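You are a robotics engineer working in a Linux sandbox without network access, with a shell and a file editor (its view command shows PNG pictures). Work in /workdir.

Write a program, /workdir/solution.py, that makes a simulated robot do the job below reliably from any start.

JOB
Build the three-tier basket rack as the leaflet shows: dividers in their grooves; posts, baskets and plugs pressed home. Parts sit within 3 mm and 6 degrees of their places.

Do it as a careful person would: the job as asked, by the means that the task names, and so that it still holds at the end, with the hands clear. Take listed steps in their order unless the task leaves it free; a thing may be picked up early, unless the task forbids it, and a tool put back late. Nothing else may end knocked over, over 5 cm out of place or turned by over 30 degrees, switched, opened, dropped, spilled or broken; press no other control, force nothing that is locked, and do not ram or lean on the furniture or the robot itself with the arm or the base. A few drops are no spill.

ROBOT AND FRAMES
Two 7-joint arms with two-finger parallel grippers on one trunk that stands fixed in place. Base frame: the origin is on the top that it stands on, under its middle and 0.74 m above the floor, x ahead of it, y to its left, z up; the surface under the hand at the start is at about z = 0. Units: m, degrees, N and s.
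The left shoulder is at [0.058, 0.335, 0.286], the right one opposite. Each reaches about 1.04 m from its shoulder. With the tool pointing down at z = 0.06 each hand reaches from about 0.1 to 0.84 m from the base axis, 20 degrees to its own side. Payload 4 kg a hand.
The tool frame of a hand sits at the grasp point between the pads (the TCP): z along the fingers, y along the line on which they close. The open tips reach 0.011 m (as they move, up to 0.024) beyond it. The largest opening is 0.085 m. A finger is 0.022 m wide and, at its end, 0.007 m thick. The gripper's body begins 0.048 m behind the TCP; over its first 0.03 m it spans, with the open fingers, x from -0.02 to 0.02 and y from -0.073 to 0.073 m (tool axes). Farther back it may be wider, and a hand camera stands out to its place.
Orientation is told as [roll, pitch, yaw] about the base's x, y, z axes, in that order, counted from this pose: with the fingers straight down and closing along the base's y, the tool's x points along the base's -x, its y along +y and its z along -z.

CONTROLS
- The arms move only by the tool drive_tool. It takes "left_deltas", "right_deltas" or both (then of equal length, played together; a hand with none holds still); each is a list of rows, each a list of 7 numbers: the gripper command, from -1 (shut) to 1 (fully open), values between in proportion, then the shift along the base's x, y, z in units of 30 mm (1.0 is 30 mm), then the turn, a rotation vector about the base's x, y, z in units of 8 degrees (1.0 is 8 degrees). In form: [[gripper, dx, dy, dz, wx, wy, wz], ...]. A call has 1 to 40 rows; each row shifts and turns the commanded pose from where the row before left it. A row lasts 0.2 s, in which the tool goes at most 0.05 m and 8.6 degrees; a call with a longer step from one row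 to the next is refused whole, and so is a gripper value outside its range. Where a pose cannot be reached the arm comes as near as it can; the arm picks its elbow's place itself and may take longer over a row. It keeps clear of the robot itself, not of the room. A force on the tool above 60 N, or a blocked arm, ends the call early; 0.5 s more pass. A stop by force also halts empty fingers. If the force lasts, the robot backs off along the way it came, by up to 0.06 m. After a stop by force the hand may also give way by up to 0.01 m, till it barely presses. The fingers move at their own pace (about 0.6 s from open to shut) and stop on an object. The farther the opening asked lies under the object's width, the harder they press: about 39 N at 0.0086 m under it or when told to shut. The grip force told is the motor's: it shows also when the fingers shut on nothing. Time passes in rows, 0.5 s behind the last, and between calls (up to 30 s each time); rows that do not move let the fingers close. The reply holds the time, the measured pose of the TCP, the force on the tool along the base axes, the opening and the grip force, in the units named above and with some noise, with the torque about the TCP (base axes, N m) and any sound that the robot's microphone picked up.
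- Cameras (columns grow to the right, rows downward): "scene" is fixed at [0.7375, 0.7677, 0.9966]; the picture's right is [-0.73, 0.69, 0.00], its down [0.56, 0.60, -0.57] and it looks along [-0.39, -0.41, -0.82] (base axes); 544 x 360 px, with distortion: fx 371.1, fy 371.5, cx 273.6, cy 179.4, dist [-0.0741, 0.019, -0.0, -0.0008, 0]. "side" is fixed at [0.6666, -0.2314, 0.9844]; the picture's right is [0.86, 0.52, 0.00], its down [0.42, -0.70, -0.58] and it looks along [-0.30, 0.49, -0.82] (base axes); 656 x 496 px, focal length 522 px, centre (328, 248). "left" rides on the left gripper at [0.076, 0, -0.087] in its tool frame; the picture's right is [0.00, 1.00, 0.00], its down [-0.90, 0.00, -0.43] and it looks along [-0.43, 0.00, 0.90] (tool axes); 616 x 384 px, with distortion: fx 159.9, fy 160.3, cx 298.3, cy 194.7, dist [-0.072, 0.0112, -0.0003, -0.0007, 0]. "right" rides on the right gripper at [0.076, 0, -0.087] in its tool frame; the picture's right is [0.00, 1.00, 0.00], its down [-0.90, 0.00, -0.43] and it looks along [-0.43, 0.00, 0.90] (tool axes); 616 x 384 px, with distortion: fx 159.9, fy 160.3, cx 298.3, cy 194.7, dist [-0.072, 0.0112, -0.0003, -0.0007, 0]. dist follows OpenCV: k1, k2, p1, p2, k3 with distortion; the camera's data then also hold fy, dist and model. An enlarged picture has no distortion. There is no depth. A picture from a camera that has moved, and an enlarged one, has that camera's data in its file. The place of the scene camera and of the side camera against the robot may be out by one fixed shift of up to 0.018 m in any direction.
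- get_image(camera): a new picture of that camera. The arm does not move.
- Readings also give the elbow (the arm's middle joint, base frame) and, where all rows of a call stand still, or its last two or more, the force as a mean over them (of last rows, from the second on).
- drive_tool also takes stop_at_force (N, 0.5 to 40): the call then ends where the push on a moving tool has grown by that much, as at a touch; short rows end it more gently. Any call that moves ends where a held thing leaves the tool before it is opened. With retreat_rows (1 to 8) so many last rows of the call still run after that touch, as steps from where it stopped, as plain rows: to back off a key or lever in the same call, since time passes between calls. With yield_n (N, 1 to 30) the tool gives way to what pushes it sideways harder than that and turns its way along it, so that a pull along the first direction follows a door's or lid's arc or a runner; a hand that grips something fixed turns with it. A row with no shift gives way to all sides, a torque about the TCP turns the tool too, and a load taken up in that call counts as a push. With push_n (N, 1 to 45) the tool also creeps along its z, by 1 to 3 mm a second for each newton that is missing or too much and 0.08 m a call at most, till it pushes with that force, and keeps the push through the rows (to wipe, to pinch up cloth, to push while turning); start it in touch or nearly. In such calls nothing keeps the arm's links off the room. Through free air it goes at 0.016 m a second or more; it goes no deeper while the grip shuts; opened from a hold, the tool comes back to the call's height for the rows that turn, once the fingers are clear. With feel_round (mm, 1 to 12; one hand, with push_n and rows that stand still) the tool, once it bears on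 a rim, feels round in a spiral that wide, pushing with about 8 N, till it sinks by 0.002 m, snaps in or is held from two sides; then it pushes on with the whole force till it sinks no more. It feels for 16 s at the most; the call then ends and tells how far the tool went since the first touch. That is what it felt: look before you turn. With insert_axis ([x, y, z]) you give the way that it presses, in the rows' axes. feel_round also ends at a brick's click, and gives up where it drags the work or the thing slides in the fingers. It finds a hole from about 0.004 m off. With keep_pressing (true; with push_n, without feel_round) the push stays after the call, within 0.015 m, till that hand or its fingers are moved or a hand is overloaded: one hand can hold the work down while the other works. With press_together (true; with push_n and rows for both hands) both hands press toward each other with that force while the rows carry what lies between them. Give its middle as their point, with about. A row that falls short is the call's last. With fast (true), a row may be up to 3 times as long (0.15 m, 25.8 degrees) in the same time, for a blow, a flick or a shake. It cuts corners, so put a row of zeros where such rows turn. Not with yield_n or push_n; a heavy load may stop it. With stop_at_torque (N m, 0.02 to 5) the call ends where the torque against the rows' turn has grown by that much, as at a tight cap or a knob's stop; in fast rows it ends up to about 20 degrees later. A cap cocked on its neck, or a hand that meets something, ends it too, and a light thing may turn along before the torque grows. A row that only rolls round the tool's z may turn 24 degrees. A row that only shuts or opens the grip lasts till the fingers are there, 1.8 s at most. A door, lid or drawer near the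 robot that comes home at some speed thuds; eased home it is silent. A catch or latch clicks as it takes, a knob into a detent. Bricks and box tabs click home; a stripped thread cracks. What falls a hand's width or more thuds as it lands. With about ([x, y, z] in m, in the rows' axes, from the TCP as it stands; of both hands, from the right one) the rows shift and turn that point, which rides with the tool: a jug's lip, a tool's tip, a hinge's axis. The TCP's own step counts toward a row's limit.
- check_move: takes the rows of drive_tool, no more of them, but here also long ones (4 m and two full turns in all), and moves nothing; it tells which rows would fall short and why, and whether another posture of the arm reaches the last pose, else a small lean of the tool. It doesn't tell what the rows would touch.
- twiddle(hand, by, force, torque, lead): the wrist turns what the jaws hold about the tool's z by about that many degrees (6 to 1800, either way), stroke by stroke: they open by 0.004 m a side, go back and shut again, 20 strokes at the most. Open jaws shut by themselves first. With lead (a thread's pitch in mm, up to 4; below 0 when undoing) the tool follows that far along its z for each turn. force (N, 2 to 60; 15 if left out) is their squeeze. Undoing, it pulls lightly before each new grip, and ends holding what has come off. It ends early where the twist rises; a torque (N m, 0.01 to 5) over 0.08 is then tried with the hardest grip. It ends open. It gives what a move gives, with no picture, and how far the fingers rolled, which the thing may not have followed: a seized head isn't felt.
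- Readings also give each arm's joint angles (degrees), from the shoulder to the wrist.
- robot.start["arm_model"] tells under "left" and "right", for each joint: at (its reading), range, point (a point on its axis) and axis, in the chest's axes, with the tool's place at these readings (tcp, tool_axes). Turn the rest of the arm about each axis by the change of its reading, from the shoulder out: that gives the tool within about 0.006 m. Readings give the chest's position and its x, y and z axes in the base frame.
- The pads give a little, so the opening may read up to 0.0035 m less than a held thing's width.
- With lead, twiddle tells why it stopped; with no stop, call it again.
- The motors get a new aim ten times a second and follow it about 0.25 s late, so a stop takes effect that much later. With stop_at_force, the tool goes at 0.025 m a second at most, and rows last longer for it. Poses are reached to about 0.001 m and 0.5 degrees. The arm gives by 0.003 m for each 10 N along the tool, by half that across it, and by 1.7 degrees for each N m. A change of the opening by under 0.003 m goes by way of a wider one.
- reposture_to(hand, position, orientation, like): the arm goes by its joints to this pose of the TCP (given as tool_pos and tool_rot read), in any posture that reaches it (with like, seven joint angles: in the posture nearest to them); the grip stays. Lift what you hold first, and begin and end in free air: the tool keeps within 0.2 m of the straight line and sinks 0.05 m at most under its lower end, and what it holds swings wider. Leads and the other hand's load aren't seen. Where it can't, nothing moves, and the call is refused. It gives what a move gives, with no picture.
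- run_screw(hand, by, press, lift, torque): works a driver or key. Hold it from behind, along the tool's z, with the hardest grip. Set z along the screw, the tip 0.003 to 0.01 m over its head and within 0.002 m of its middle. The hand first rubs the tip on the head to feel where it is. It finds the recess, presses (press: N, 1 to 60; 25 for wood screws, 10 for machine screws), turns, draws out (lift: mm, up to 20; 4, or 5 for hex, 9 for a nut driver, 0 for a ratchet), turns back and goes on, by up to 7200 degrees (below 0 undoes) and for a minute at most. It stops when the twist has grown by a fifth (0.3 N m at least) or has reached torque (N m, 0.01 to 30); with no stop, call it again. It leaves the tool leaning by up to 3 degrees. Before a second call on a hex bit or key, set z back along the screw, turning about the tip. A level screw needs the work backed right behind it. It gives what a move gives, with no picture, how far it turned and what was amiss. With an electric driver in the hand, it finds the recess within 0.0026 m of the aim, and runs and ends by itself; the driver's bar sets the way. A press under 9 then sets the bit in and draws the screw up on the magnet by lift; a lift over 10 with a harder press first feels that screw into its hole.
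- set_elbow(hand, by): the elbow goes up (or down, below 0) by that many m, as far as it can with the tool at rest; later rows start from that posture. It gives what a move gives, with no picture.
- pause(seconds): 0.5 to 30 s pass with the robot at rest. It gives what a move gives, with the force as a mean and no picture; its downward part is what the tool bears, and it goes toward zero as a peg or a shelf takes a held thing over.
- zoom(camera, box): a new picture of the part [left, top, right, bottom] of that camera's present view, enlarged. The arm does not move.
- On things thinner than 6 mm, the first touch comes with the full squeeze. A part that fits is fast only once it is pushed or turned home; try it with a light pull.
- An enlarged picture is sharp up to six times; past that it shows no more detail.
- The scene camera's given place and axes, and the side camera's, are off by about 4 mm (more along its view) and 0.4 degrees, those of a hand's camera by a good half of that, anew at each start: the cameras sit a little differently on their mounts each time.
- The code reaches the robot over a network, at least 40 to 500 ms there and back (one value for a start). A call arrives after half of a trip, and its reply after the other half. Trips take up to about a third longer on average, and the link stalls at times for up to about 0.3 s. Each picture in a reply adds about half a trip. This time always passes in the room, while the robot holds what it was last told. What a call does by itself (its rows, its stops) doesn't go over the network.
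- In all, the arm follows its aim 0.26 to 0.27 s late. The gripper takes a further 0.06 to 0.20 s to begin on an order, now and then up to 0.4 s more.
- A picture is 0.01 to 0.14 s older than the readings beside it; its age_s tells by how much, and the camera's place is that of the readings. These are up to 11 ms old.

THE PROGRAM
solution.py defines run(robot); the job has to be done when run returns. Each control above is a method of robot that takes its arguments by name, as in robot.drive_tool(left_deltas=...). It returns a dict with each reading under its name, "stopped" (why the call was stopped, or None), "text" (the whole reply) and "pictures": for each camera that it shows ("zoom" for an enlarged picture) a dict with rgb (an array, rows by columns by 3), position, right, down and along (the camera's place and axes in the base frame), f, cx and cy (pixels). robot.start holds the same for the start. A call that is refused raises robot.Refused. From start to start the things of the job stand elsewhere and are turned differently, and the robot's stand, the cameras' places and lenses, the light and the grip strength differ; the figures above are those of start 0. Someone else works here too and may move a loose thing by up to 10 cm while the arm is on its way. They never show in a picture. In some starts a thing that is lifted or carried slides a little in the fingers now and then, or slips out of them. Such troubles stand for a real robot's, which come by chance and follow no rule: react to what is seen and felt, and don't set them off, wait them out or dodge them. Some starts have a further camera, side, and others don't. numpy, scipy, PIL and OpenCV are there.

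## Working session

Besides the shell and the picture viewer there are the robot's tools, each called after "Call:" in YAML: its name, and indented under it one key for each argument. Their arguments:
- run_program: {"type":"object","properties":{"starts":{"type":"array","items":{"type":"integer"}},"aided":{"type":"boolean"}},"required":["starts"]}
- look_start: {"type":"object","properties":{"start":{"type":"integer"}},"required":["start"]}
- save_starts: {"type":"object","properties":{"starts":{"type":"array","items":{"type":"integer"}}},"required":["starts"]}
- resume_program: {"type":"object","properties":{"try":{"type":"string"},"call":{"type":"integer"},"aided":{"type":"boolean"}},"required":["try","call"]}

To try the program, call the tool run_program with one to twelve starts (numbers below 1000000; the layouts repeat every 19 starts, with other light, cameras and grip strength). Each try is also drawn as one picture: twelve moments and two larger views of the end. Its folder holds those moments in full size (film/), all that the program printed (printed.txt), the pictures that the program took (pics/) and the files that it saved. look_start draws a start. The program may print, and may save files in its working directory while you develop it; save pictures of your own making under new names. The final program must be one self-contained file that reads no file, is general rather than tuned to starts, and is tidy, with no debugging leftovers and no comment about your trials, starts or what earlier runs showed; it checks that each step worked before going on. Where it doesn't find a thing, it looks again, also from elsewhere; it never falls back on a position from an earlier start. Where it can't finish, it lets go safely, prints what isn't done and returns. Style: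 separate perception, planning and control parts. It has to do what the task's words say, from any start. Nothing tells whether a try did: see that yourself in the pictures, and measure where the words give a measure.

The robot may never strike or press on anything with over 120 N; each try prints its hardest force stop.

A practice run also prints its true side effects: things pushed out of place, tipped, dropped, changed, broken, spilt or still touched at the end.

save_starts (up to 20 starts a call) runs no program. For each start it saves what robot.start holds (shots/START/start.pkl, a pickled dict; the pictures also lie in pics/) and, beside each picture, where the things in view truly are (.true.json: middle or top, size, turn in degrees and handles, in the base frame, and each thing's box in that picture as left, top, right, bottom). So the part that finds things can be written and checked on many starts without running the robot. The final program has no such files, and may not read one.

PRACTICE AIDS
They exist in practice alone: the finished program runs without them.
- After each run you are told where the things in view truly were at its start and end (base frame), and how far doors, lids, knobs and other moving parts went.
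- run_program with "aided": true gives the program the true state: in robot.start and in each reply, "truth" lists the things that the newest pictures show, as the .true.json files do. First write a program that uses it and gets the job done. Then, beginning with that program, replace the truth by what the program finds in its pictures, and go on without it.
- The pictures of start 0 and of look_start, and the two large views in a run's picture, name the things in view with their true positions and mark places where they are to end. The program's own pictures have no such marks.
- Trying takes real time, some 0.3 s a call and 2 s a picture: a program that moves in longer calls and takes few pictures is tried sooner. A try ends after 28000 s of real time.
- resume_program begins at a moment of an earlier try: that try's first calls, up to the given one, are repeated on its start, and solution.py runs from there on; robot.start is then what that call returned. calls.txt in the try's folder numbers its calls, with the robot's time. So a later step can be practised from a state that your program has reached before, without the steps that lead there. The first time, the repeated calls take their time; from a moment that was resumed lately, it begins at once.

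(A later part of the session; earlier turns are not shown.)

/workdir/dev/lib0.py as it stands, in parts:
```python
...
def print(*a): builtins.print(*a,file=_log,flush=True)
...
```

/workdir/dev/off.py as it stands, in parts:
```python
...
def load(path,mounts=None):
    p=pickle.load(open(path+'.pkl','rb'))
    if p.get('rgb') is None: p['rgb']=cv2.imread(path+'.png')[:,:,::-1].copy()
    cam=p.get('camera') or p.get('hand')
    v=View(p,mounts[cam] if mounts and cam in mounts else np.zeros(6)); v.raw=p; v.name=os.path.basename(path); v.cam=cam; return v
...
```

View /workdir/start0/pics/000_scene.png

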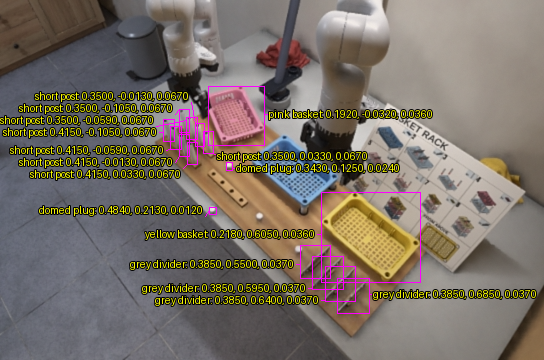

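View /workdir/start0/pics/000_side.png

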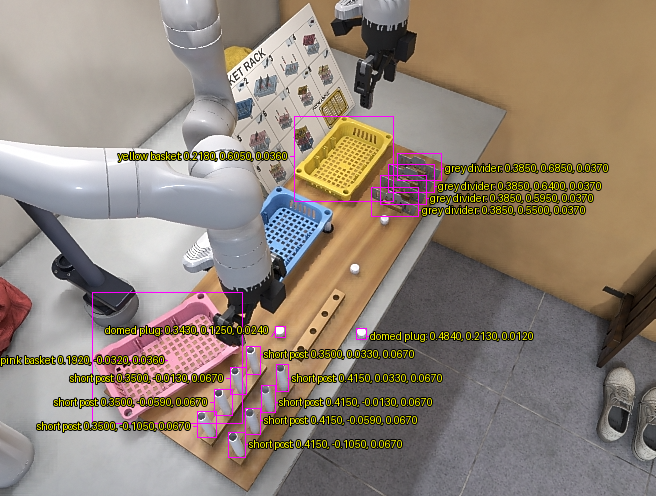

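```bash
cd /workdir && ls runs | tail -20; sed -n 1,175p runs/013_start1/log.txt | cut -c1-230
```

```text
011_start5
011_start7
012_start0
012_start1
012_start10
012_start11
012_start12
012_start13
012_start14
012_start2
012_start4
012_start6
012_start8
012_start9
013_start0
013_start1
013_start10
013_start11
013_start2
013_start9
#1 t=10.7 l repos err=[0.1 0.4 0.4] dq=8.8 -> [0.3301, 0.5204, 0.3304] [0.0, 0.2, -179.9] F[-0.1, -0.3, -0.3] T[0.0, 0.0, -0.03] w=0.0853 
#2 t=20.7 r repos err=[-0.2 -0.1  0.1] dq=1.2 -> [0.3298, -0.0001, 0.3301] [-0.2, 0.0, -179.8] F[0.5, -0.6, 0.1] T[-0.01, 0.01, 0.03] w=0.0853 
#3 zoom {'camera': 'left', 'box': [154, 55, 443, 235]} survey
#4 zoom {'camera': 'left', 'box': [202, 60, 395, 180]} survey3
#5 zoom {'camera': 'right', 'box': [154, 54, 444, 234]} survey
#6 zoom {'camera': 'right', 'box': [202, 59, 396, 180]} survey3
blue [('[219.1 307.1  72. ] [ 0.   0.  90.2]', (72, '[218.9 301.9  67.3] [ 0.   -0.01 90.04]')), ('[224.  311.1  72. ] [ 0.   0.  87.5]', (71, '[218.9 301.9  67.3] [ 0.   -0.01 90.04]')), ('[217.9 308.5  72. ] [ 0.    0.   90.41]'
pink [('[134.7  14.5  60. ] [ 0.    0.   91.54]', (80, '[138.4  14.5  60.7] [ 0.    0.01 91.59]')), ('[136.7  14.8  60. ] [ 0.    0.   91.82]', (80, '[138.4  14.5  60.7] [ 0.    0.01 91.58]'))]
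yellow [('[219.5 635.7  60. ] [ 0.    0.   91.36]', (107, '[220. 636.  55.] [-0.   0.  90.6]')), ('[215.6 636.7  60. ] [ 0.    0.   89.31]', (108, '[220. 636.  55.] [-0.    0.   90.61]'))]
#7 t=25.5 l repos err=[-0.5  0.1  0. ] dq=0.4 -> [0.3695, 0.6801, 0.36] [0.1, 0.2, -139.8] F[-1.4, 0.0, -0.8] T[0.02, -0.02, 0.0] w=0.0853 
#8 t=29.3 r repos err=[-0.4  0.1 -0.4] dq=0.4 -> [0.2076, 0.3116, 0.174] [-0.1, -15.9, 140.0] F[-0.2, 0.3, 0.2] T[-0.01, -0.01, 0.02] w=0.0853 
#9 zoom {'camera': 'right', 'box': [120, 0, 491, 231]} calib
  calib (91, '[219.7 302.1  74.8] [ 0.89  0.05 90.08]')
#10 t=32.2 r repos err=[0.1 0.3 0.1] dq=0.9 -> [0.3046, 0.2714, 0.1886] [0.1, -20.0, 160.1] F[-0.5, 0.1, 0.2] T[-0.01, -0.04, 0.05] w=0.0853 
#11 zoom {'camera': 'right', 'box': [206, 127, 379, 235]} calib
  calib (85, '[217.1 301.7  73.7] [-0.17 -0.15 89.9 ]')
#12 t=34.8 r repos err=[-0.3  0.1  0.8] dq=1.4 -> [0.2693, 0.3022, 0.2604] [0.0, 3.0, 179.8] F[-0.8, -0.3, 0.0] T[0.02, -0.02, 0.0] w=0.0853 
#13 zoom {'camera': 'right', 'box': [230, 150, 366, 234]} calib
  calib (111, '[216.5 301.7  72.5] [ 0.89  0.33 90.2 ]')
#14 t=38.1 r repos err=[0.3 0.2 0.3] dq=1.9 -> [0.2403, 0.3203, 0.1648] [0.0, -4.9, -139.8] F[0.0, -0.5, -0.3] T[0.01, -0.01, 0.01] w=0.0853 
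#15 zoom {'camera': 'right', 'box': [144, 77, 442, 263]} calib
  calib (101, '[215.8 301.7  74.2] [ 0.22  0.42 90.25]')
#16 t=41.3 r repos err=[ 0.3 -0.4  0.2] dq=2.0 -> [0.4667, -0.0187, 0.3409] [-1.0, -2.1, -139.8] F[-0.1, 0.5, 0.9] T[-0.01, 0.02, 0.04] w=0.0853 
#17 t=44.0 r repos err=[-0.3 -0.5  0.2] dq=0.9 -> [0.3297, -0.3305, 0.3802] [-0.2, 0.1, -140.0] F[0.1, 0.1, 0.5] T[0.01, 0.02, 0.02] w=0.0853 
#18 t=47.5 l repos err=[-0.2  0.4 -0.1] dq=3.7 -> [0.3782, 0.4107, 0.3043] [0.8, -0.3, -120.4] F[-0.1, 0.4, -0.5] T[-0.02, 0.0, -0.03] w=0.0853 
#19 t=51.0 l repos err=[-0.3 -0.  -0.5] dq=1.3 -> [0.2133, 0.2684, 0.2157] [0.0, -1.7, -100.1] F[0.1, -0.3, 0.6] T[0.03, -0.01, 0.01] w=0.0853 
#20 zoom {'camera': 'left', 'box': [134, 32, 440, 222]} calib
  calib (114, '[215.6 301.   66.9] [ 0.04  0.24 89.91]')
#21 t=53.9 l repos err=[ 0.1 -0.2  0.3] dq=4.5 -> [0.2328, 0.3244, 0.2025] [-4.6, -9.4, -100.1] F[0.9, 0.2, 0.5] T[0.0, -0.03, 0.0] w=0.0853 
#22 t=56.4 l repos err=[-0.2 -0.1  0.2] dq=0.5 -> [0.2351, 0.3913, 0.1886] [0.0, -20.1, -100.1] F[0.0, -0.4, 0.2] T[-0.01, 0.0, 0.04] w=0.0853 
#23 zoom {'camera': 'left', 'box': [180, 109, 389, 239]} calib
  calib (107, '[215.4 298.4  68. ] [ 0.37 -0.36 89.84]')
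#24 t=61.0 l repos err=[-0.1  0.3 -0.3] dq=0.4 -> [0.196, 0.3205, 0.2839] [0.1, -0.1, 140.1] F[-0.2, -0.6, -0.1] T[0.0, -0.01, 0.01] w=0.0853 
#25 zoom {'camera': 'left', 'box': [181, 60, 419, 208]} calib
  calib (117, '[220.8 300.5  65.9] [-0.29  0.1  89.98]')
#26 t=63.9 l repos err=[-0.2  0.1 -0.3] dq=1.8 -> [0.2229, 0.2745, 0.164] [-0.2, -5.1, 100.0] F[-0.8, -0.5, 0.0] T[0.01, -0.03, 0.02] w=0.0853 
#27 zoom {'camera': 'left', 'box': [167, 78, 462, 263]} calib
  calib (114, '[219.9 299.4  67.8] [-0.63  0.12 89.95]')
CALIB [217.9 299.4  73.6] [ 0.    0.   89.99] [array([ 1.08,  3.06, -5.47, -0.14,  0.28,  0.11]), array([ 3.08, -0.47, -0.35,  0.15, -0.14,  0.05])]
=== PLAN divider [0.385 0.55  0.061] -> [0.2179 0.2594 0.0776] left 1.0
#28 t=67.4 l drive g=-0.48 d=[0. 0. 0.] n=1 {} -> [0.223, 0.2746, 0.1641] [-0.2, -5.0, 100.1] F[-0.2, -0.2, -0.1] T[-0.01, -0.01, 0.01] w=0.0225 
#29 t=70.5 l repos err=[-0.5  0.2  0. ] dq=0.6 -> [0.3845, 0.5502, 0.12] [0.1, -25.0, 179.9] F[-1.1, 0.3, -0.2] T[0.01, -0.02, -0.03] w=0.0225 
#30 zoom {'camera': 'left', 'box': [190, 84, 402, 216]} hover_divider
#31 t=74.3 l drive g=-0.48 d=[  0.   0. -60.] n=15 {'stop_at_force': 6} -> [0.3855, 0.5495, 0.0601] [0.1, -25.1, 179.9] F[0.1, 1.0, 0.3] T[0.0, -0.02, 0.02] w=0.0225 
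#32 t=75.5 l drive g=-1.00 d=[0. 0. 0.] n=1 {} -> [0.3855, 0.5496, 0.0603] [0.1, -25.0, 179.9] F[-0.2, -1.1, 1.0] T[-0.06, 0.01, 0.01] w=0.0026 
#33 t=77.7 l drive g=-1.00 d=[ 0.  0. 60.] n=8 {} -> [0.3852, 0.5507, 0.1205] [0.1, -25.0, 179.9] F[-0.5, -0.5, -0.9] T[0.03, -0.02, 0.04] w=0.0026 
  EXPECT divider [385.2 550.7  97. ] [  0.09  -0.   179.94]
#34 zoom {'camera': 'left', 'box': [169, 104, 422, 262]} lifted_divider
      TRUE grey divider [0.385, 0.551, 0.097] yaw 90.0 tilt 0
#35 t=79.3 l repos err=[ 0.2  0.  -0.2] dq=0.3 -> [0.386, 0.5505, 0.1705] [0.2, -25.0, 179.9] F[-0.4, 0.4, 0.1] T[0.01, 0.05, -0.03] w=0.0026 
#36 t=81.9 l repos err=[-0.2 -0.7 -0.4] dq=0.8 -> [0.2177, 0.2587, 0.1362] [0.1, -24.8, 180.0] F[-0.6, -0.6, -0.2] T[0.0, 0.03, 0.04] w=0.0026 
#37 zoom {'camera': 'left', 'box': [162, 82, 352, 200]} recv
      TRUE grey divider [0.218, 0.259, 0.113] yaw 90.0 tilt 0
  RECV blue (102, '[218.2 299.9  74.2] [-0.04 -0.01 89.98]')
  EXPECT divider [217.8 258.7 112.7] [   0.09    0.2  -179.96]
#38 zoom {'camera': 'left', 'box': [169, 104, 422, 262]} held_divider
#39 t=89.2 r repos err=[-0.3 -0.1 -0.3] dq=2.4 -> [0.3268, 0.0695, 0.2715] [0.0, -34.8, 120.0] F[0.8, 0.4, 0.9] T[0.0, 0.01, -0.03] w=0.0853 
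#40 zoom {'camera': 'right', 'box': [243, 162, 346, 226]} observe
#41 t=90.4 l repos err=[-0.7 -0.5 -0.6] dq=0.2 -> [0.2174, 0.2594, 0.1166] [0.1, -24.9, -180.0] F[-0.2, 0.3, -0.9] T[-0.01, 0.03, 0.02] w=0.0026 
#42 t=93.6 l drive g=-1.00 d=[  0.   0. -46.] n=12 {'stop_at_force': 5} -> [0.2177, 0.2598, 0.0754] [0.1, -24.9, 180.0] F[-0.8, 0.6, -0.2] T[-0.03, 0.06, 0.0] w=0.0026 STOP:stopped in row 12 (left hand): the force on the tool chan
   above seat mm [-0.5 -0.1 -1.8]
#43 t=94.6 l drive g=-0.48 d=[0. 0. 0.] n=1 {} -> [0.2177, 0.2598, 0.0753] [0.1, -24.9, 180.0] F[0.7, 0.7, 0.1] T[0.01, 0.0, 0.02] w=0.0217 
#44 t=96.2 l drive g=-0.48 d=[ 0.  0. 60.] n=5 {} -> [0.219, 0.2597, 0.1361] [0.1, -24.8, 180.0] F[-0.1, 0.5, -0.2] T[-0.01, -0.01, 0.0] w=0.0217 
#45 zoom {'camera': 'left', 'box': [168, 64, 424, 223]} after_divider
      TRUE grey divider [0.217, 0.26, 0.052] yaw 90.0 tilt 0
#46 zoom {'camera': 'right', 'box': [244, 142, 346, 206]} observe_after
=== PLAN post [0.35  0.033 0.119] -> [0.2841 0.1899 0.1672] left 0.0
#47 t=103.5 r repos err=[ 0.4 -0.2 -0.1] dq=0.8 -> [0.3304, -0.3302, 0.3799] [0.1, 0.2, -140.1] F[0.3, -0.5, 1.3] T[0.02, -0.01, -0.03] w=0.0853 
#48 t=104.7 l drive g=-0.27 d=[0. 0. 0.] n=1 {} -> [0.2187, 0.2598, 0.1358] [0.1, -24.9, 180.0] F[0.3, -0.4, -0.3] T[0.0, -0.02, 0.03] w=0.0308 
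#49 t=107.0 l repos err=[ 0.4  0.  -0.3] dq=1.4 -> [0.3504, 0.033, 0.1697] [0.0, 0.0, 120.0] F[0.3, 0.1, -0.8] T[-0.01, 0.01, -0.02] w=0.0308 
#50 zoom {'camera': 'left', 'box': [226, 147, 370, 237]} hover_post
#51 t=111.3 l drive g=-0.27 d=[  0.   0. -72.] n=18 {'stop_at_force': 6} -> [0.3492, 0.0325, 0.0976] [0.1, 0.0, 120.0] F[0.2, -0.5, -0.1] T[-0.01, 0.0, -0.01] w=0.0308 
#52 t=112.6 l drive g=-1.00 d=[0. 0. 0.] n=1 {} -> [0.3492, 0.0326, 0.0976] [0.0, 0.0, 120.1] F[-1.2, 0.3, 0.5] T[0.01, -0.02, 0.0] w=0.0165 
#53 t=115.0 l drive g=-1.00 d=[ 0.  0. 72.] n=9 {} -> [0.3499, 0.0327, 0.17] [0.0, 0.1, 120.0] F[-0.6, -0.1, 0.4] T[-0.01, 0.02, -0.02] w=0.0165 
  EXPECT post [349.9  32.7 138.5] [  0.    0.1 120. ]
#54 zoom {'camera': 'left', 'box': [245, 172, 348, 236]} lifted_post
      TRUE short post [0.35, 0.032, 0.139] yaw 89.0 tilt 0
#55 t=117.0 l repos err=[-0.5 -0.   0.1] dq=0.1 -> [0.2836, 0.1899, 0.2183] [0.1, 0.0, 120.1] F[0.9, 0.0, -0.3] T[0.02, 0.03, 0.01] w=0.0165 
#56 zoom {'camera': 'left', 'box': [235, 176, 366, 258]} recv
      TRUE short post [0.284, 0.19, 0.188] yaw 90.0 tilt 0
  RECV blue (24, '[217.3 299.2  75. ] [-0.03 -0.01 90.03]')
  EXPECT post [283.6 189.9 186.8] [  0.1  -0.  120.1]
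#57 zoom {'camera': 'left', 'box': [245, 172, 348, 236]} held_post
#58 t=118.9 l repos err=[ 0.   0.  -0.1] dq=0.4 -> [0.2833, 0.1893, 0.1669] [0.0, 0.1, 120.0] F[-0.3, -0.4, 0.0] T[-0.03, -0.04, -0.01] w=0.0165 
#59 t=120.7 l drive g=-1.00 d=[  0.   0. -24.] n=6 {'stop_at_force': 4} -> [0.284, 0.1891, 0.1493] [0.1, 0.0, 120.1] F[0.1, -0.3, -0.1] T[-0.01, 0.05, 0.0] w=0.0165 STOP:stopped in row 6 (left hand): the force on the tool changed 
   above seat mm [ 0.7 -0.1  2.3]
#60 t=122.6 l drive g=-1.00 d=[0. 0. 0.] n=6 {'push_n': 14, 'insert_axis': [-0.0, -0.0, -1.0]} -> [0.2846, 0.1892, 0.1431] [0.1, 0.2, 120.0] F[-0.6, 0.2, 13.0] T[-0.01, 0.13, -0.03] w=0.0165 
      >> heard: snap
   above seat mm [ 1.3  0.  -3.9]
#61 t=124.0 l drive g=-0.27 d=[0. 0. 0.] n=1 {} -> [0.2845, 0.1892, 0.1431] [0.1, 0.0, 120.1] F[0.3, 0.2, -0.4] T[0.02, 0.03, -0.03] w=0.0311 
#62 t=125.9 l drive g=-0.27 d=[ 0.  0. 72.] n=6 {} -> [0.2833, 0.1893, 0.2106] [0.0, 0.1, 120.1] F[0.5, 0.0, -0.7] T[0.03, -0.03, -0.04] w=0.0311 
#63 zoom {'camera': 'left', 'box': [237, 158, 356, 231]} after_post
      TRUE short post [0.285, 0.189, 0.113] yaw 89.0 tilt 0
=== PLAN post [ 0.35  -0.013  0.119] -> [0.1513 0.1892 0.168 ] right 0.0
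#64 t=128.5 l repos err=[ 0.4 -0.3  0.4] dq=0.2 -> [0.2842, 0.1888, 0.2608] [0.0, 0.1, 120.1] F[0.0, 0.4, 0.1] T[0.0, -0.02, 0.03] w=0.0311 
#65 t=131.0 l repos err=[ 0.3  0.8 -0.5] dq=1.4 -> [0.4308, 0.3841, 0.3172] [0.4, -0.1, 170.2] F[0.4, -0.7, 0.5] T[-0.03, -0.01, 0.03] w=0.0311 
#66 t=133.6 l repos err=[-0.4  0.6 -0.2] dq=0.3 -> [0.3696, 0.6806, 0.3598] [0.1, -0.1, -140.2] F[0.5, 0.9, 0.5] T[0.02, 0.0, 0.0] w=0.0311 
#67 t=135.0 r drive g=-0.27 d=[0. 0. 0.] n=1 {} -> [0.3305, -0.3301, 0.3797] [0.1, 0.1, -140.1] F[-0.7, 1.0, 0.5] T[0.02, -0.01, 0.01] w=0.0309 
#68 t=137.9 r repos err=[-0.5  0.4 -0.1] dq=0.3 -> [0.3495, -0.0126, 0.1699] [-0.2, 0.0, -60.0] F[1.2, -0.4, -0.3] T[0.0, 0.0, 0.03] w=0.0309 
#69 zoom {'camera': 'right', 'box': [223, 151, 371, 243]} hover_post
#70 t=142.3 r drive g=-0.27 d=[  0.   0. -72.] n=18 {'stop_at_force': 6} -> [0.3493, -0.0129, 0.0981] [-0.2, 0.1, -60.1] F[0.6, -0.2, 0.4] T[0.05, -0.02, 0.01] w=0.0309 
#71 t=143.5 r drive g=-1.00 d=[0. 0. 0.] n=1 {} -> [0.3493, -0.013, 0.0981] [-0.2, 0.1, -60.1] F[-0.2, -0.4, 0.7] T[0.0, 0.06, -0.01] w=0.0163 
#72 t=145.9 r drive g=-1.00 d=[ 0.  0. 72.] n=9 {} -> [0.3498, -0.0133, 0.1694] [-0.2, 0.1, -60.1] F[0.1, 0.4, 0.3] T[-0.02, -0.01, 0.01] w=0.0163 
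#73 t=148.3 r repos err=[-0.7  0.  -0.8] dq=2.5 -> [0.1506, 0.1892, 0.2182] [-0.2, -0.2, 0.0] F[-0.5, 0.1, 1.3] T[-0.03, 0.0, 0.0] w=0.0163 
#74 zoom {'camera': 'right', 'box': [304, 166, 406, 230]} recv
      TRUE short post [0.152, 0.189, 0.187] yaw 150.0 tilt 0
  RECV blue (89, '[217.7 301.4  73.9] [-0.01  0.01 90.05]')
  EXPECT post [150.7 189.1 186.7] [-0.2 -0.2  0. ]
#75 zoom {'camera': 'right', 'box': [240, 176, 347, 243]} held_post
#76 t=149.9 r repos err=[ 0.4  0.1 -0.1] dq=2.9 -> [0.1522, 0.1914, 0.1658] [0.0, 0.1, -0.1] F[0.3, -1.1, -0.4] T[-0.03, 0.0, 0.01] w=0.0163 
#77 t=151.6 r drive g=-1.00 d=[  0.   0. -24.] n=6 {'stop_at_force': 4} -> [0.152, 0.1902, 0.1505] [-0.1, 0.1, -0.1] F[-0.6, -0.4, -0.7] T[0.01, 0.03, -0.03] w=0.0163 STOP:stopped in row 6 (right hand): the force on the tool chang
   above seat mm [ 0.2 -1.1  4.6]
#78 t=153.4 r drive g=-1.00 d=[0. 0. 0.] n=6 {'push_n': 14, 'insert_axis': [-0.0, -0.0, -1.0]} -> [0.1522, 0.1914, 0.1436] [-0.2, 0.1, -0.1] F[-1.2, -5.1, 13.6] T[-0.36, 0.08, 0.01] w=0.0163 
      >> heard: snap
   above seat mm [ 0.4  0.1 -2.3]
#79 t=155.1 r drive g=-0.27 d=[0. 0. 0.] n=1 {} -> [0.1522, 0.1912, 0.1437] [-0.1, 0.1, -0.1] F[0.2, -0.2, 0.7] T[0.02, 0.03, -0.01] w=0.0309 
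#80 t=156.9 r drive g=-0.27 d=[ 0.  0. 72.] n=6 {} -> [0.1519, 0.1909, 0.2081] [0.0, 0.1, -0.1] F[0.4, -0.4, -1.0] T[0.0, -0.01, 0.01] w=0.0309 
#81 zoom {'camera': 'right', 'box': [232, 161, 357, 238]} after_post
      TRUE short post [0.153, 0.191, 0.113] yaw 150.0 tilt 0
      TRUE short post [0.285, 0.191, 0.113] yaw 89.0 tilt 0
=== PLAN post [ 0.35  -0.059  0.119] -> [0.2836 0.4115 0.1668] right 0.72
#82 t=159.5 r drive g=-0.27 d=[0. 0. 0.] n=1 {} -> [0.1519, 0.1913, 0.208] [-0.1, 0.1, -0.1] F[-0.2, -1.1, -0.9] T[-0.01, 0.02, -0.01] w=0.0309 
#83 t=161.2 r repos err=[-0.1 -0.   0.7] dq=0.8 -> [0.1525, 0.1914, 0.2588] [0.0, 0.1, -0.1] F[-0.2, 0.3, 0.7] T[0.03, 0.01, 0.04] w=0.0309 
#84 t=164.2 r repos err=[-0.4 -0.2 -0.4] dq=0.3 -> [0.3496, -0.0592, 0.1696] [0.1, 18.0, -89.9] F[-0.7, 0.8, -0.4] T[0.04, 0.0, 0.0] w=0.0309 
#85 zoom {'camera': 'right', 'box': [240, 183, 350, 252]} hover_post
#86 t=168.5 r drive g=-0.27 d=[  0.   0. -72.] n=18 {'stop_at_force': 6} -> [0.3504, -0.0596, 0.0988] [0.1, 18.0, -89.8] F[0.6, 0.0, -0.3] T[0.02, -0.03, 0.04] w=0.0309 
#87 t=169.7 r drive g=-1.00 d=[0. 0. 0.] n=1 {} -> [0.3505, -0.0596, 0.0989] [0.1, 18.0, -89.8] F[0.2, -0.7, 0.4] T[0.0, 0.0, 0.01] w=0.0168 
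#88 t=172.3 r drive g=-1.00 d=[ 0.  0. 72.] n=9 {} -> [0.3501, -0.0587, 0.1696] [0.1, 18.0, -89.8] F[0.2, 0.3, 0.0] T[0.0, 0.01, -0.02] w=0.0168 
#89 t=174.5 r repos err=[0.2 0.1 0.2] dq=1.2 -> [0.4075, -0.0037, 0.2791] [-0.2, 17.9, -89.5] F[0.7, -0.6, 0.0] T[-0.01, 0.03, -0.01] w=0.0168 
#90 t=176.8 r repos err=[-0.4 -0.  -0.4] dq=0.3 -> [0.411, 0.2141, 0.2668] [-0.3, 16.2, -96.0] F[0.1, -0.1, -0.3] T[0.03, 0.0, -0.04] w=0.0168 
#91 t=179.2 r repos err=[-0.3  0.4  0.1] dq=1.9 -> [0.2833, 0.4119, 0.2179] [0.2, 17.9, -104.7] F[-0.7, 0.0, 0.1] T[-0.03, -0.02, 0.03] w=0.0168 
#92 zoom {'camera': 'right', 'box': [202, 209, 353, 303]} recv
      TRUE short post [0.284, 0.412, 0.186] yaw 75.0 tilt 0
  RECV blue (24, '[218.7 300.4  73.8] [-0.01  0.01 90.08]')
  EXPECT post [283.4 411.8 186.4] [   0.19   -0.1  -104.76]
#93 zoom {'camera': 'right', 'box': [242, 193, 345, 257]} held_post
#94 t=180.9 r repos err=[-0. -0. -0.] dq=0.4 -> [0.2845, 0.4105, 0.1658] [0.1, 17.9, -104.7] F[-0.9, -0.4, 0.3] T[0.01, 0.0, 0.02] w=0.0168 
#95 t=182.8 r drive g=-1.00 d=[  0.   0. -24.] n=6 {'stop_at_force': 4} -> [0.2844, 0.4103, 0.1501] [0.1, 17.8, -104.7] F[1.2, -0.5, -0.3] T[0.01, 0.02, -0.04] w=0.0168 STOP:stopped in row 6 (right hand): the force on the tool cha
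   above seat mm [-0.2 -0.1  4.3]
#96 t=184.6 r drive g=-1.00 d=[0. 0. 0.] n=6 {'push_n': 14, 'insert_axis': [-0.0, -0.0, -1.0]} -> [0.2851, 0.4116, 0.1445] [0.1, 18.0, -104.7] F[-1.5, -4.4, 11.6] T[-0.28, 0.1, 0.03] w=0.0168 
      >> heard: snap
   above seat mm [ 0.5  1.1 -1.3]
#97 t=186.0 r drive g=-0.27 d=[0. 0. 0.] n=1 {} -> [0.2851, 0.4114, 0.1445] [0.1, 17.9, -104.7] F[-0.6, -0.3, -0.3] T[-0.02, 0.04, 0.03] w=0.0313 
#98 t=187.8 r drive g=-0.27 d=[ 0.  0. 72.] n=6 {} -> [0.2851, 0.4113, 0.2048] [0.1, 17.9, -104.7] F[-0.3, 0.2, -0.2] T[-0.02, 0.04, 0.0] w=0.0313 
#99 zoom {'camera': 'right', 'box': [241, 189, 347, 255]} after_post
      TRUE short post [0.285, 0.412, 0.113] yaw 75.0 tilt 1
=== PLAN post [ 0.35  -0.105  0.119] -> [0.1525 0.4103 0.1668] left 1.28
#100 t=193.5 r repos err=[ 0.  -0.6  0.7] dq=0.7 -> [0.5072, 0.0008, 0.402] [2.6, 8.6, -122.1] F[0.7, 0.6, -0.2] T[0.04, -0.01, 0.04] w=0.0313 
#101 t=195.9 r repos err=[-0.7 -0.3  0.3] dq=5.8 -> [0.3293, -0.3303, 0.4903] [-0.1, 0.0, -140.0] F[0.3, 0.6, 0.0] T[0.02, -0.03, 0.01] w=0.0313 
#102 t=197.7 r repos err=[ 0.3 -0.3 -0.2] dq=0.6 -> [0.3303, -0.3303, 0.3798] [-0.2, -0.2, -139.9] F[-0.1, 0.8, -0.5] T[0.0, 0.0, 0.04] w=0.0313 
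#103 t=198.6 l drive g=-0.27 d=[0. 0. 0.] n=1 {} -> [0.3701, 0.6802, 0.3603] [0.1, -0.1, -140.3] F[1.2, 0.8, 0.6] T[0.03, 0.03, -0.01] w=0.0311 
#104 t=201.5 l repos err=[-0.3 -0.8 -0.2] dq=0.6 -> [0.554, 0.2869, 0.2585] [10.7, -13.2, -149.5] F[-0.4, -0.4, -0.1] T[0.0, -0.02, 0.0] w=0.0311 
#105 t=204.2 l repos err=[-0.2  0.1  0. ] dq=1.4 -> [0.3498, -0.1049, 0.17] [-0.3, -32.0, -149.9] F[0.6, -1.3, -0.1] T[0.02, 0.01, -0.01] w=0.0311 
#106 zoom {'camera': 'left', 'box': [224, 108, 377, 203]} hover_post
#107 t=208.6 l drive g=-0.27 d=[  0.   0. -72.] n=18 {'stop_at_force': 6} -> [0.3505, -0.1049, 0.0981] [-0.2, -32.1, -149.9] F[0.2, 0.6, -0.4] T[-0.03, -0.03, 0.01] w=0.0311 
#108 t=209.8 l drive g=-1.00 d=[0. 0. 0.] n=1 {} -> [0.3505, -0.1048, 0.0981] [-0.3, -32.1, -149.9] F[0.2, 0.4, 0.2] T[-0.01, 0.01, 0.02] w=0.0163 
#109 t=212.2 l drive g=-1.00 d=[ 0.  0. 72.] n=9 {} -> [0.3505, -0.1049, 0.17] [-0.2, -32.1, -149.9] F[-0.1, 0.5, -0.3] T[0.01, -0.01, 0.0] w=0.0163 
#110 t=213.8 l repos err=[0.2 0.3 0.3] dq=0.1 -> [0.3504, -0.1049, 0.2201] [-0.2, -32.1, -149.9] F[-0.1, -0.8, 0.0] T[-0.01, -0.05, 0.04] w=0.0163 
#111 t=216.4 l repos err=[-0.1  0.1 -0.4] dq=0.8 -> [0.3718, 0.2449, 0.2475] [-0.2, -26.2, -150.0] F[0.0, 0.5, -0.3] T[-0.02, 0.05, 0.02] w=0.0163 
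#112 t=218.8 l repos err=[-0.5  0.4 -0.1] dq=2.9 -> [0.152, 0.4107, 0.2677] [0.2, -31.9, -149.9] F[-1.1, -0.7, -0.9] T[0.04, 0.01, 0.0] w=0.0163 
#113 t=220.2 l repos err=[ 0.2  0.4 -0.3] dq=3.2 -> [0.1527, 0.4107, 0.2175] [0.2, -31.9, -150.0] F[-0.1, -0.2, 0.0] T[-0.02, 0.01, -0.02] w=0.0163 
#114 zoom {'camera': 'left', 'box': [273, 13, 490, 148]} recv
      TRUE short post [0.152, 0.41, 0.186] yaw 90.0 tilt 0
  RECV blue (80, '[220.3 299.7  73.5] [-0.    0.01 89.98]')
  EXPECT post [152.8 410.6 186. ] [   0.17    0.1  -149.89]
#115 zoom {'camera': 'left', 'box': [225, 133, 368, 223]} held_post
#116 t=222.3 l repos err=[-0.4  0.1 -0.2] dq=0.3 -> [0.1539, 0.4099, 0.1653] [0.2, -31.9, -150.0] F[0.3, 0.0, -0.7] T[0.0, 0.01, -0.01] w=0.0163 
#117 t=224.0 l drive g=-1.00 d=[  0.   0. -24.] n=6 {'stop_at_force': 4} -> [0.1535, 0.41, 0.1496] [0.2, -32.0, -150.0] F[-0.6, 0.2, -0.4] T[0.03, 0.02, 0.06] w=0.0163 STOP:stopped in row 6 (left hand): the force on the tool chang
   above seat mm [-0.8  0.3  4.1]
#118 t=225.8 l drive g=-1.00 d=[0. 0. 0.] n=6 {'push_n': 14, 'insert_axis': [-0.0, -0.0, -1.0]} -> [0.1537, 0.4107, 0.1439] [0.1, -32.1, -150.0] F[-0.1, 0.1, 13.0] T[0.01, 0.04, 0.0] w=0.0163 
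      >> heard: snap
   above seat mm [-0.6  1.  -1.6]
#119 t=227.3 l drive g=-0.27 d=[0. 0. 0.] n=1 {} -> [0.1536, 0.4107, 0.1439] [0.1, -32.0, -150.0] F[-0.2, -0.4, 0.1] T[-0.05, -0.02, -0.01] w=0.0311 
#120 t=229.1 l drive g=-0.27 d=[ 0.  0. 72.] n=6 {} -> [0.1535, 0.4109, 0.2116] [0.1, -31.9, -149.9] F[0.3, 0.5, 0.4] T[0.02, -0.01, 0.02] w=0.0311 
#121 zoom {'camera': 'left', 'box': [214, 102, 382, 206]} after_post
```

```bash
cd /workdir && sed -n 176,300p runs/013_start1/log.txt | grep -v "repos err" | cut -c1-200 | head -75; python - <<'E'
import pickle
s=pickle.load(open('shots/0/start.pkl','rb'))
print(s.keys()); print(s['text'][:1500])
E
```

```text
      TRUE grey divider [0.219, 0.26, 0.052] yaw 89.0 tilt 0
      TRUE short post [0.153, 0.41, 0.113] yaw 90.0 tilt 0
      TRUE short post [0.286, 0.41, 0.113] yaw 74.0 tilt 1
#122 zoom {'camera': 'left', 'box': [274, 13, 493, 150]} recv
  RECV blue (77, '[220.7 298.9  73.7] [ 0.    0.02 89.9 ]')
=== PLAN basket [0.1384 0.0145 0.0607] -> [0.2207 0.2989 0.1787] left 0.0
#123 t=231.1 l drive g=0.05 d=[0. 0. 0.] n=1 {} -> [0.1535, 0.4107, 0.2113] [0.1, -32.0, -150.0] F[-0.2, -0.9, -0.2] T[0.04, -0.01, -0.02] w=0.0453 
#127 zoom {'camera': 'left', 'box': [243, 101, 465, 239]} hover_basket
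  RECV pink (98, '[139.1  12.5  63. ] [ 0.09  0.01 91.51]')
#129 t=244.7 l drive g=0.05 d=[  0.   0. -65.] n=17 {'stop_at_force': 6} -> [0.2051, 0.0147, 0.0537] [-0.2, 0.1, 91.8] F[0.1, -0.2, -0.2] T[0.02, 0.04, 0.0] w=0.0453 
#130 t=246.0 l drive g=-1.00 d=[0. 0. 0.] n=1 {} -> [0.2049, 0.015, 0.0536] [-0.1, 0.0, 91.6] F[1.1, 0.2, 0.7] T[0.05, 0.02, 0.0] w=0.0242 
#131 t=248.4 l drive g=-1.00 d=[ 0.  0. 65.] n=9 {} -> [0.2054, 0.014, 0.1175] [-0.2, 0.1, 91.6] F[-0.1, -0.3, -0.7] T[0.0, -0.05, -0.01] w=0.0242 
  EXPECT basket [139.5  12.1 103.3] [  0.2  -0.1 -88.4]
#132 zoom {'camera': 'left', 'box': [232, 91, 528, 275]} lifted_basket
      TRUE pink basket [0.14, 0.012, 0.099] yaw -88.0 tilt 0
  INHAND (80, '[ 0.8  0.2 -1.2] [-0.09 -0.02  0.17]')
  EXPECT basket [221.  298.6 218.9] [ -0.29  -0.02 -90.03]
#135 zoom {'camera': 'left', 'box': [232, 90, 527, 274]} held_basket
      TRUE pink basket [0.222, 0.299, 0.216] yaw -90.0 tilt 0
  INHAND (81, '[ 0.1 -0.   0. ] [ 0.3   0.11 -0.12]')
  EXPECT basket [220.5 299.3 179.7] [  0.01   0.09 -90.25]
#137 zoom {'camera': 'left', 'box': [231, 90, 527, 274]} near_basket
      TRUE pink basket [0.221, 0.3, 0.177] yaw -90.0 tilt 0
  INHAND (77, '[ 0.2 -0.1  0.4] [ 0.3  -0.03  0.05]')
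  OFFSET (-0.004, 0, 0)
#139 t=258.6 l drive g=-1.00 d=[  0.   0. -21.] n=6 {'stop_at_force': 4} -> [0.2828, 0.2999, 0.1764] [0.6, -0.3, 89.7] F[1.4, 0.7, 0.7] T[0.11, 0.0, -0.03] w=0.0242 STOP:stopped in row 5 (left hand): 
   above seat mm [-3.7  0.2  7.6]
  EXPECT basket [216.9 299.2 162.3] [ -0.09   0.36 -90.21]
#140 zoom {'camera': 'left', 'box': [231, 89, 527, 274]} touch_basket
      TRUE pink basket [0.218, 0.3, 0.158] yaw -90.0 tilt 2
  INHAND (77, '[ 0.6 -0.7 -1.1] [0.83 1.56 0.12]')
   above seat mm [-4.4 -0.4  6.4]
#141 t=260.7 l drive g=-1.00 d=[0. 0. 0.] n=6 {'push_n': 10, 'insert_axis': [-0.0, -0.0, -1.0]} -> [0.2828, 0.299, 0.1717] [1.1, 0.8, 89.6] F[0.1, 0.7, 4.3] T[-0.29, 0.41, -0.01] w=0.0242 
   above seat mm [-4.3 -1.   2.3]
  EXPECT basket [216.5 298.2 157.1] [  0.24   0.82 -90.2 ]
#142 zoom {'camera': 'left', 'box': [228, 91, 525, 276]} pushed_basket
      TRUE pink basket [0.217, 0.299, 0.154] yaw -90.0 tilt 1
      TRUE short post [0.284, 0.409, 0.113] yaw 74.0 tilt 0
      TRUE short post [0.151, 0.19, 0.113] yaw 149.0 tilt 0
      TRUE short post [0.283, 0.189, 0.113] yaw 89.0 tilt 0
  INHAND (79, '[-0.6  0.3  0.1] [-0.25 -0.31 -0.09]')
   above seat mm [-4.  -0.4  2.4]
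#143 t=263.1 l drive g=0.05 d=[0. 0. 0.] n=1 {} -> [0.2828, 0.2991, 0.1718] [1.2, 1.3, 89.6] F[-1.3, -1.1, -0.7] T[0.02, -0.02, -0.01] w=0.0446 
#144 t=264.9 l drive g=0.05 d=[ 0.  0. 65.] n=6 {} -> [0.2827, 0.2996, 0.2356] [0.6, 0.3, 89.6] F[-0.1, -0.2, 0.4] T[0.0, 0.06, -0.01] w=0.0446 
#145 zoom {'camera': 'left', 'box': [239, 100, 460, 238]} after_basket
  AFTER [-0.  -4.2  2.1] [-0.11 -0.17 -0.2 ]
=== PRESS [0.2207 0.2989 0.1337] left
#146 t=266.5 l drive g=-1.00 d=[0. 0. 0.] n=1 {} -> [0.2821, 0.2993, 0.2352] [0.3, 0.0, 89.6] F[1.1, 0.0, 0.8] T[-0.02, -0.01, 0.0] w=0.0001 
#148 t=273.4 l drive g=-1.00 d=[  0.   0. -34.] n=9 {'stop_at_force': 3} -> [0.2244, 0.2965, 0.1584] [0.2, -12.0, 149.9] F[-0.6, 0.0, 0.7] T[0.01, 0.0, -0.03] w=0.0001 STOP:stopped in row 9 (left hand
      >> heard: snap
   above [-0.6  0.1  1.2]
#149 t=275.2 l drive g=-1.00 d=[0. 0. 0.] n=6 {'push_n': 10, 'insert_axis': [-0.0, -0.0, -1.0]} -> [0.2251, 0.296, 0.1573] [0.1, -12.0, 149.9] F[-1.9, 1.1, 10.2] T[-0.06, -0.01, 0.01] w=0.0001 
   above [ 0.1 -0.4  0.1]
#150 t=277.0 l drive g=-1.00 d=[0. 0. 0.] n=6 {'push_n': 20, 'insert_axis': [-0.0, -0.0, -1.0]} -> [0.2252, 0.296, 0.1571] [0.1, -11.9, 149.9] F[-3.2, 1.4, 19.0] T[-0.03, -0.06, 0.01] w=0.0001 
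   above [ 0.2 -0.4 -0.1]
#151 t=278.2 l drive g=-1.00 d=[ 0.  0. 35.] n=3 {} -> [0.2244, 0.2958, 0.1858] [0.1, -11.9, 149.9] F[0.5, -0.1, -0.2] T[0.01, -0.02, -0.03] w=0.0001 
#152 t=279.9 l drive g=-1.00 d=[ 0.  0. 60.] n=5 {} -> [0.224, 0.2958, 0.2459] [0.1, -11.9, 149.9] F[-0.9, -0.3, 0.6] T[-0.03, -0.02, -0.02] w=0.0001 
#153 zoom {'camera': 'left', 'box': [198, 89, 397, 214]} after_basket
  AFTER [ 0.3 -3.1  0.6] [ 0.02 -0.1  -0.24]
=== PRESS [0.1549 0.409  0.1787] left
#155 t=285.7 l drive g=-1.00 d=[  0.   0. -34.] n=9 {'stop_at_force': 3} -> [0.1594, 0.4119, 0.2023] [0.1, -12.0, -150.0] F[0.3, -0.2, 1.2] T[-0.02, -0.01, -0.02] w=0.0001 STOP:stopped in row 9 (left 
   above [0.2 0.4 0.1]
#156 t=287.5 l drive g=-1.00 d=[0. 0. 0.] n=6 {'push_n': 14, 'insert_axis': [-0.0, -0.0, -1.0]} -> [0.1595, 0.4121, 0.202] [0.1, -11.9, -150.0] F[-1.9, -0.8, 15.4] T[-0.04, -0.02, 0.02] w=0.0001 
   above [ 0.3  0.6 -0.2]
#157 t=288.7 l drive g=-1.00 d=[ 0.  0. 35.] n=3 {} -> [0.1584, 0.4114, 0.2326] [0.1, -11.8, -150.0] F[1.1, 0.8, 0.0] T[-0.03, 0.01, -0.01] w=0.0001 
=== PRESS [0.2869 0.4088 0.1787] left
#159 t=293.0 l drive g=-1.00 d=[  0.   0. -34.] n=9 {'stop_at_force': 3} -> [0.2867, 0.4086, 0.2008] [-0.1, -0.1, -179.9] F[-0.5, -0.8, 0.6] T[0.0, 0.01, -0.04] w=0.0001 STOP:stopped in row 9 (left ha
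   above [-0.2 -0.2 -1.9]
#160 t=294.8 l drive g=-1.00 d=[0. 0. 0.] n=6 {'push_n': 14, 'insert_axis': [-0.0, -0.0, -1.0]} -> [0.2874, 0.4089, 0.2006] [-0.2, -0.1, -179.8] F[-1.4, -0.7, 16.1] T[-0.06, 0.22, 0.02] w=0.0001 
   above [ 0.5  0.1 -2.1]
#161 t=296.0 l drive g=-1.00 d=[ 0.  0. 35.] n=3 {} -> [0.2861, 0.4081, 0.2308] [-0.1, 0.0, -179.8] F[-0.4, -1.0, 0.5] T[0.02, -0.03, -0.02] w=0.0001 
=== PRESS [0.1545 0.189  0.1788] left
#164 t=303.9 l drive g=-1.00 d=[  0.   0. -34.] n=9 {'stop_at_force': 3} -> [0.1545, 0.1892, 0.2006] [-0.1, -0.2, 90.1] F[-1.4, 0.9, 0.3] T[0.0, 0.01, -0.03] w=0.0001 STOP:stopped in row 9 (left hand)
   above [ 0.   0.2 -2.2]
#165 t=305.7 l drive g=-1.00 d=[0. 0. 0.] n=6 {'push_n': 14, 'insert_axis': [-0.0, -0.0, -1.0]} -> [0.1546, 0.1887, 0.2005] [-0.2, -0.3, 90.1] F[-2.4, 2.8, 14.1] T[0.2, -0.01, 0.03] w=0.0001 
dict_keys(['stopped', 'text', 't', 'left_tool_pos', 'left_tool_rot', 'left_contact_force', 'left_ft_torque', 'left_grip_width', 'left_grasp_force', 'left_joint angles', 'left_elbow', 'right_tool_pos', 'right_tool_rot', 'right_contact_force', 'right_ft_torque', 'right_grip_width', 'right_grasp_force', 'right_joint angles', 'right_elbow', 'chest position', 'chest axes', 'pictures', 'arm_model'])
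t: 0.0
left_tool_pos: [0.3382, 0.5001, 0.3733]
left_tool_rot: [0.0, 0.0, 0.0]
left_contact_force: [0.7, 0.0, -0.3]
left_ft_torque: [0.0, -0.02, 0.02]
left_grip_width: 0.0852
left_grasp_force: 0.1
left_joint angles: [-18.9, 1.4, 13.2, 93.0, -0.3, 85.7, -147.8]
left_elbow: [0.0707, 0.3396, 0.7061]
right_tool_pos: [0.3738, 0.0421, 0.2559]
right_tool_rot: [0.0, 0.0, 0.0]
right_contact_force: [0.3, 0.7, -0.2]
right_ft_torque: [-0.02, 0.02, 0.0]
right_grip_width: 0.0853
right_grasp_force: 0.1
right_joint angles: [49.8, 26.5, 0.2, 81.5, -0.1, 72.0, 130.4]
right_elbow: [0.187, -0.1905, 0.66]
chest position: [-0.0, -0.0002, 0.2859]
chest axes: [[1.0, -0.0002, 0.0], [0.0002, 1.0, 0.0], [0.0, 0.0, 1.0]]
```

```bash
cd /workdir && cat tmp/f4.py; cat dev/lg2; sed -n '/#84 /,/#92 /p' runs/013_start11/log.txt | cut -c1-420
```

```text
exec(open('/workdir/dev/off.py').read())
ST={'post':[level_pose((0,0,0.1195))],'plug':[level_pose((0,0,z)) for z in (0.035,0.023)],'divider':[level_pose((0,0,0.061),y) for y in np.arange(2,180,7.5)]}
kind=sys.argv[1]; bad=[]
for n in eval(sys.argv[2]):
    o=[]; t0=time.time()
    for v in views(f'012_start{n}'):
        y=0.52 if v.cam=='left' else 0
        F=search(v,kind,ST[kind],(0.10,y-0.32,0.56,y+0.32),(0.003,0.003,0.003,0,0,0.06*(kind=='divider')))
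        T=[np.array(t['centre']) for t in v.truth if kind in t['name']]
        r=[]
        for f in F:
            c=middle_of(kind,f.pose); d=min([np.linalg.norm((c-t)[:2]) for t in T]+[1])
            if d<0.015: r.append(f'{f.support*100:.0f}')
            elif f.support>0.4:
                r.append(f'[{f.support*100:.0f}]'); bad.append((f.support,cropto(v,show(v,kind,f.pose,s=4,n=60),transform(f.pose,np.vstack(PIECES[kind]))*1,4,(150,150),f'{n} {f.support:.2f}')))
        o.append(' '.join(r))
    print(n,' | '.join(o),f'({time.time()-t0:.0f}s)')
if bad: sheet([b[1] for b in sorted(bad,key=lambda b:-b[0])[:50]],10)
#!/usr/bin/env python
# compact log: dev/lg2 RUN FROMPATTERN [NLINES]
import sys,re
L=open(f'/workdir/runs/{sys.argv[1]}/log.txt').read().split('\n')
i=next(k for k,l in enumerate(L) if re.search(sys.argv[2],l)) if len(sys.argv)>2 else 0
n=int(sys.argv[3]) if len(sys.argv)>3 else 10**6
for l in L[i:i+n]:
    l=re.sub(r"\{'camera': '(.)\w+', 'box': [^}]*\}",r'\1',l); l=re.sub(r", 'insert_axis': \[-?0.0, -?0.0, -1.0\]",'',l); l=l.replace('stop_at_force','saf').replace("'",'').replace(' {}','')
    l=re.sub(r' T\[[^]]*\]','',l) if len(sys.argv)<5 else l
    l=re.sub(r'err=\[[^]]*\] dq=\S+ ','',l); l=re.sub(r' +',' ',l).replace(', ',','); l=re.sub(r'STOP:.*','STOP',l)
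    print(l[:200])
#84 t=169.3 l drive g=-1.00 d=[ 0.  0. 72.] n=9 {} -> [0.349, -0.0595, 0.1706] [-0.1, 0.0, 119.9] F[0.5, -1.0, 0.8] T[-0.01, -0.02, -0.01] w=0.0161 
#85 t=170.8 l repos err=[0.1 0.3 0.1] dq=0.3 -> [0.3491, -0.0594, 0.2208] [-0.1, 0.0, 119.9] F[-0.2, -0.8, -1.3] T[0.0, -0.01, -0.02] w=0.0161 
#86 t=173.2 l repos err=[  2.4 -18.5   0.5] dq=2.4 -> [0.4134, 0.2068, 0.2322] [0.1, 0.2, -177.5] F[0.2, -0.1, -0.7] T[0.0, 0.02, 0.01] w=0.0 STOP:stopped (left hand): the held thing left the tool; the comma
      >> heard: thud
      >> stopped (left hand): the held thing left the tool; the commanded pose is now the measured one
Traceback (most recent call last):
  File "solution.py", line 1097, in run
    for k in np.argsort(transform(B['blue'].pose, SOCKETS)[:, 1]): e.post(B['blue'], k)
                                                                   ~~~~~~^^^^^^^^^^^^^^
  File "solution.py", line 1049, in post
    a, T = s.fetch(part, basket, [pose_of(SOCKETS[k] + (0, 0, TIER - SPIGOT))], [basket] + s.posts_below(basket))
           ~~~~~~~^^^^^^^^^^^^^^^^^^^^^^^^^^^^^^^^^^^^^^^^^^^^^^^^^^^^^^^^^^^^^^^^^^^^^^^^^^^^^^^^^^^^^^^^^^^^^^^
  File "solution.py", line 1020, in fetch
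    a.travel(shifted(T.seat @ T.hold.pose, H * UP), T.seat_posture)
    ~~~~~~~~^^^^^^^^^^^^^^^^^^^^^^^^^^^^^^^^^^^^^^^^^^^^^^^^^^^^^^^
  File "solution.py", line 819, in travel
    self.settle_at(self.linkage.forward(stop)[0][0], stop)
    ~~~~~~~~~~~~~~^^^^^^^^^^^^^^^^^^^^^^^^^^^^^^^^^^^^^^^^
  File "solution.py", line 801, in settle_at
    raise Trouble(f"the {self.hand} arm was stopped: {reply['stopped']}")
<run_path>.Trouble: the left arm was stopped: stopped (left hand): the held thing left the tool; the commanded pose is now the measured one
```

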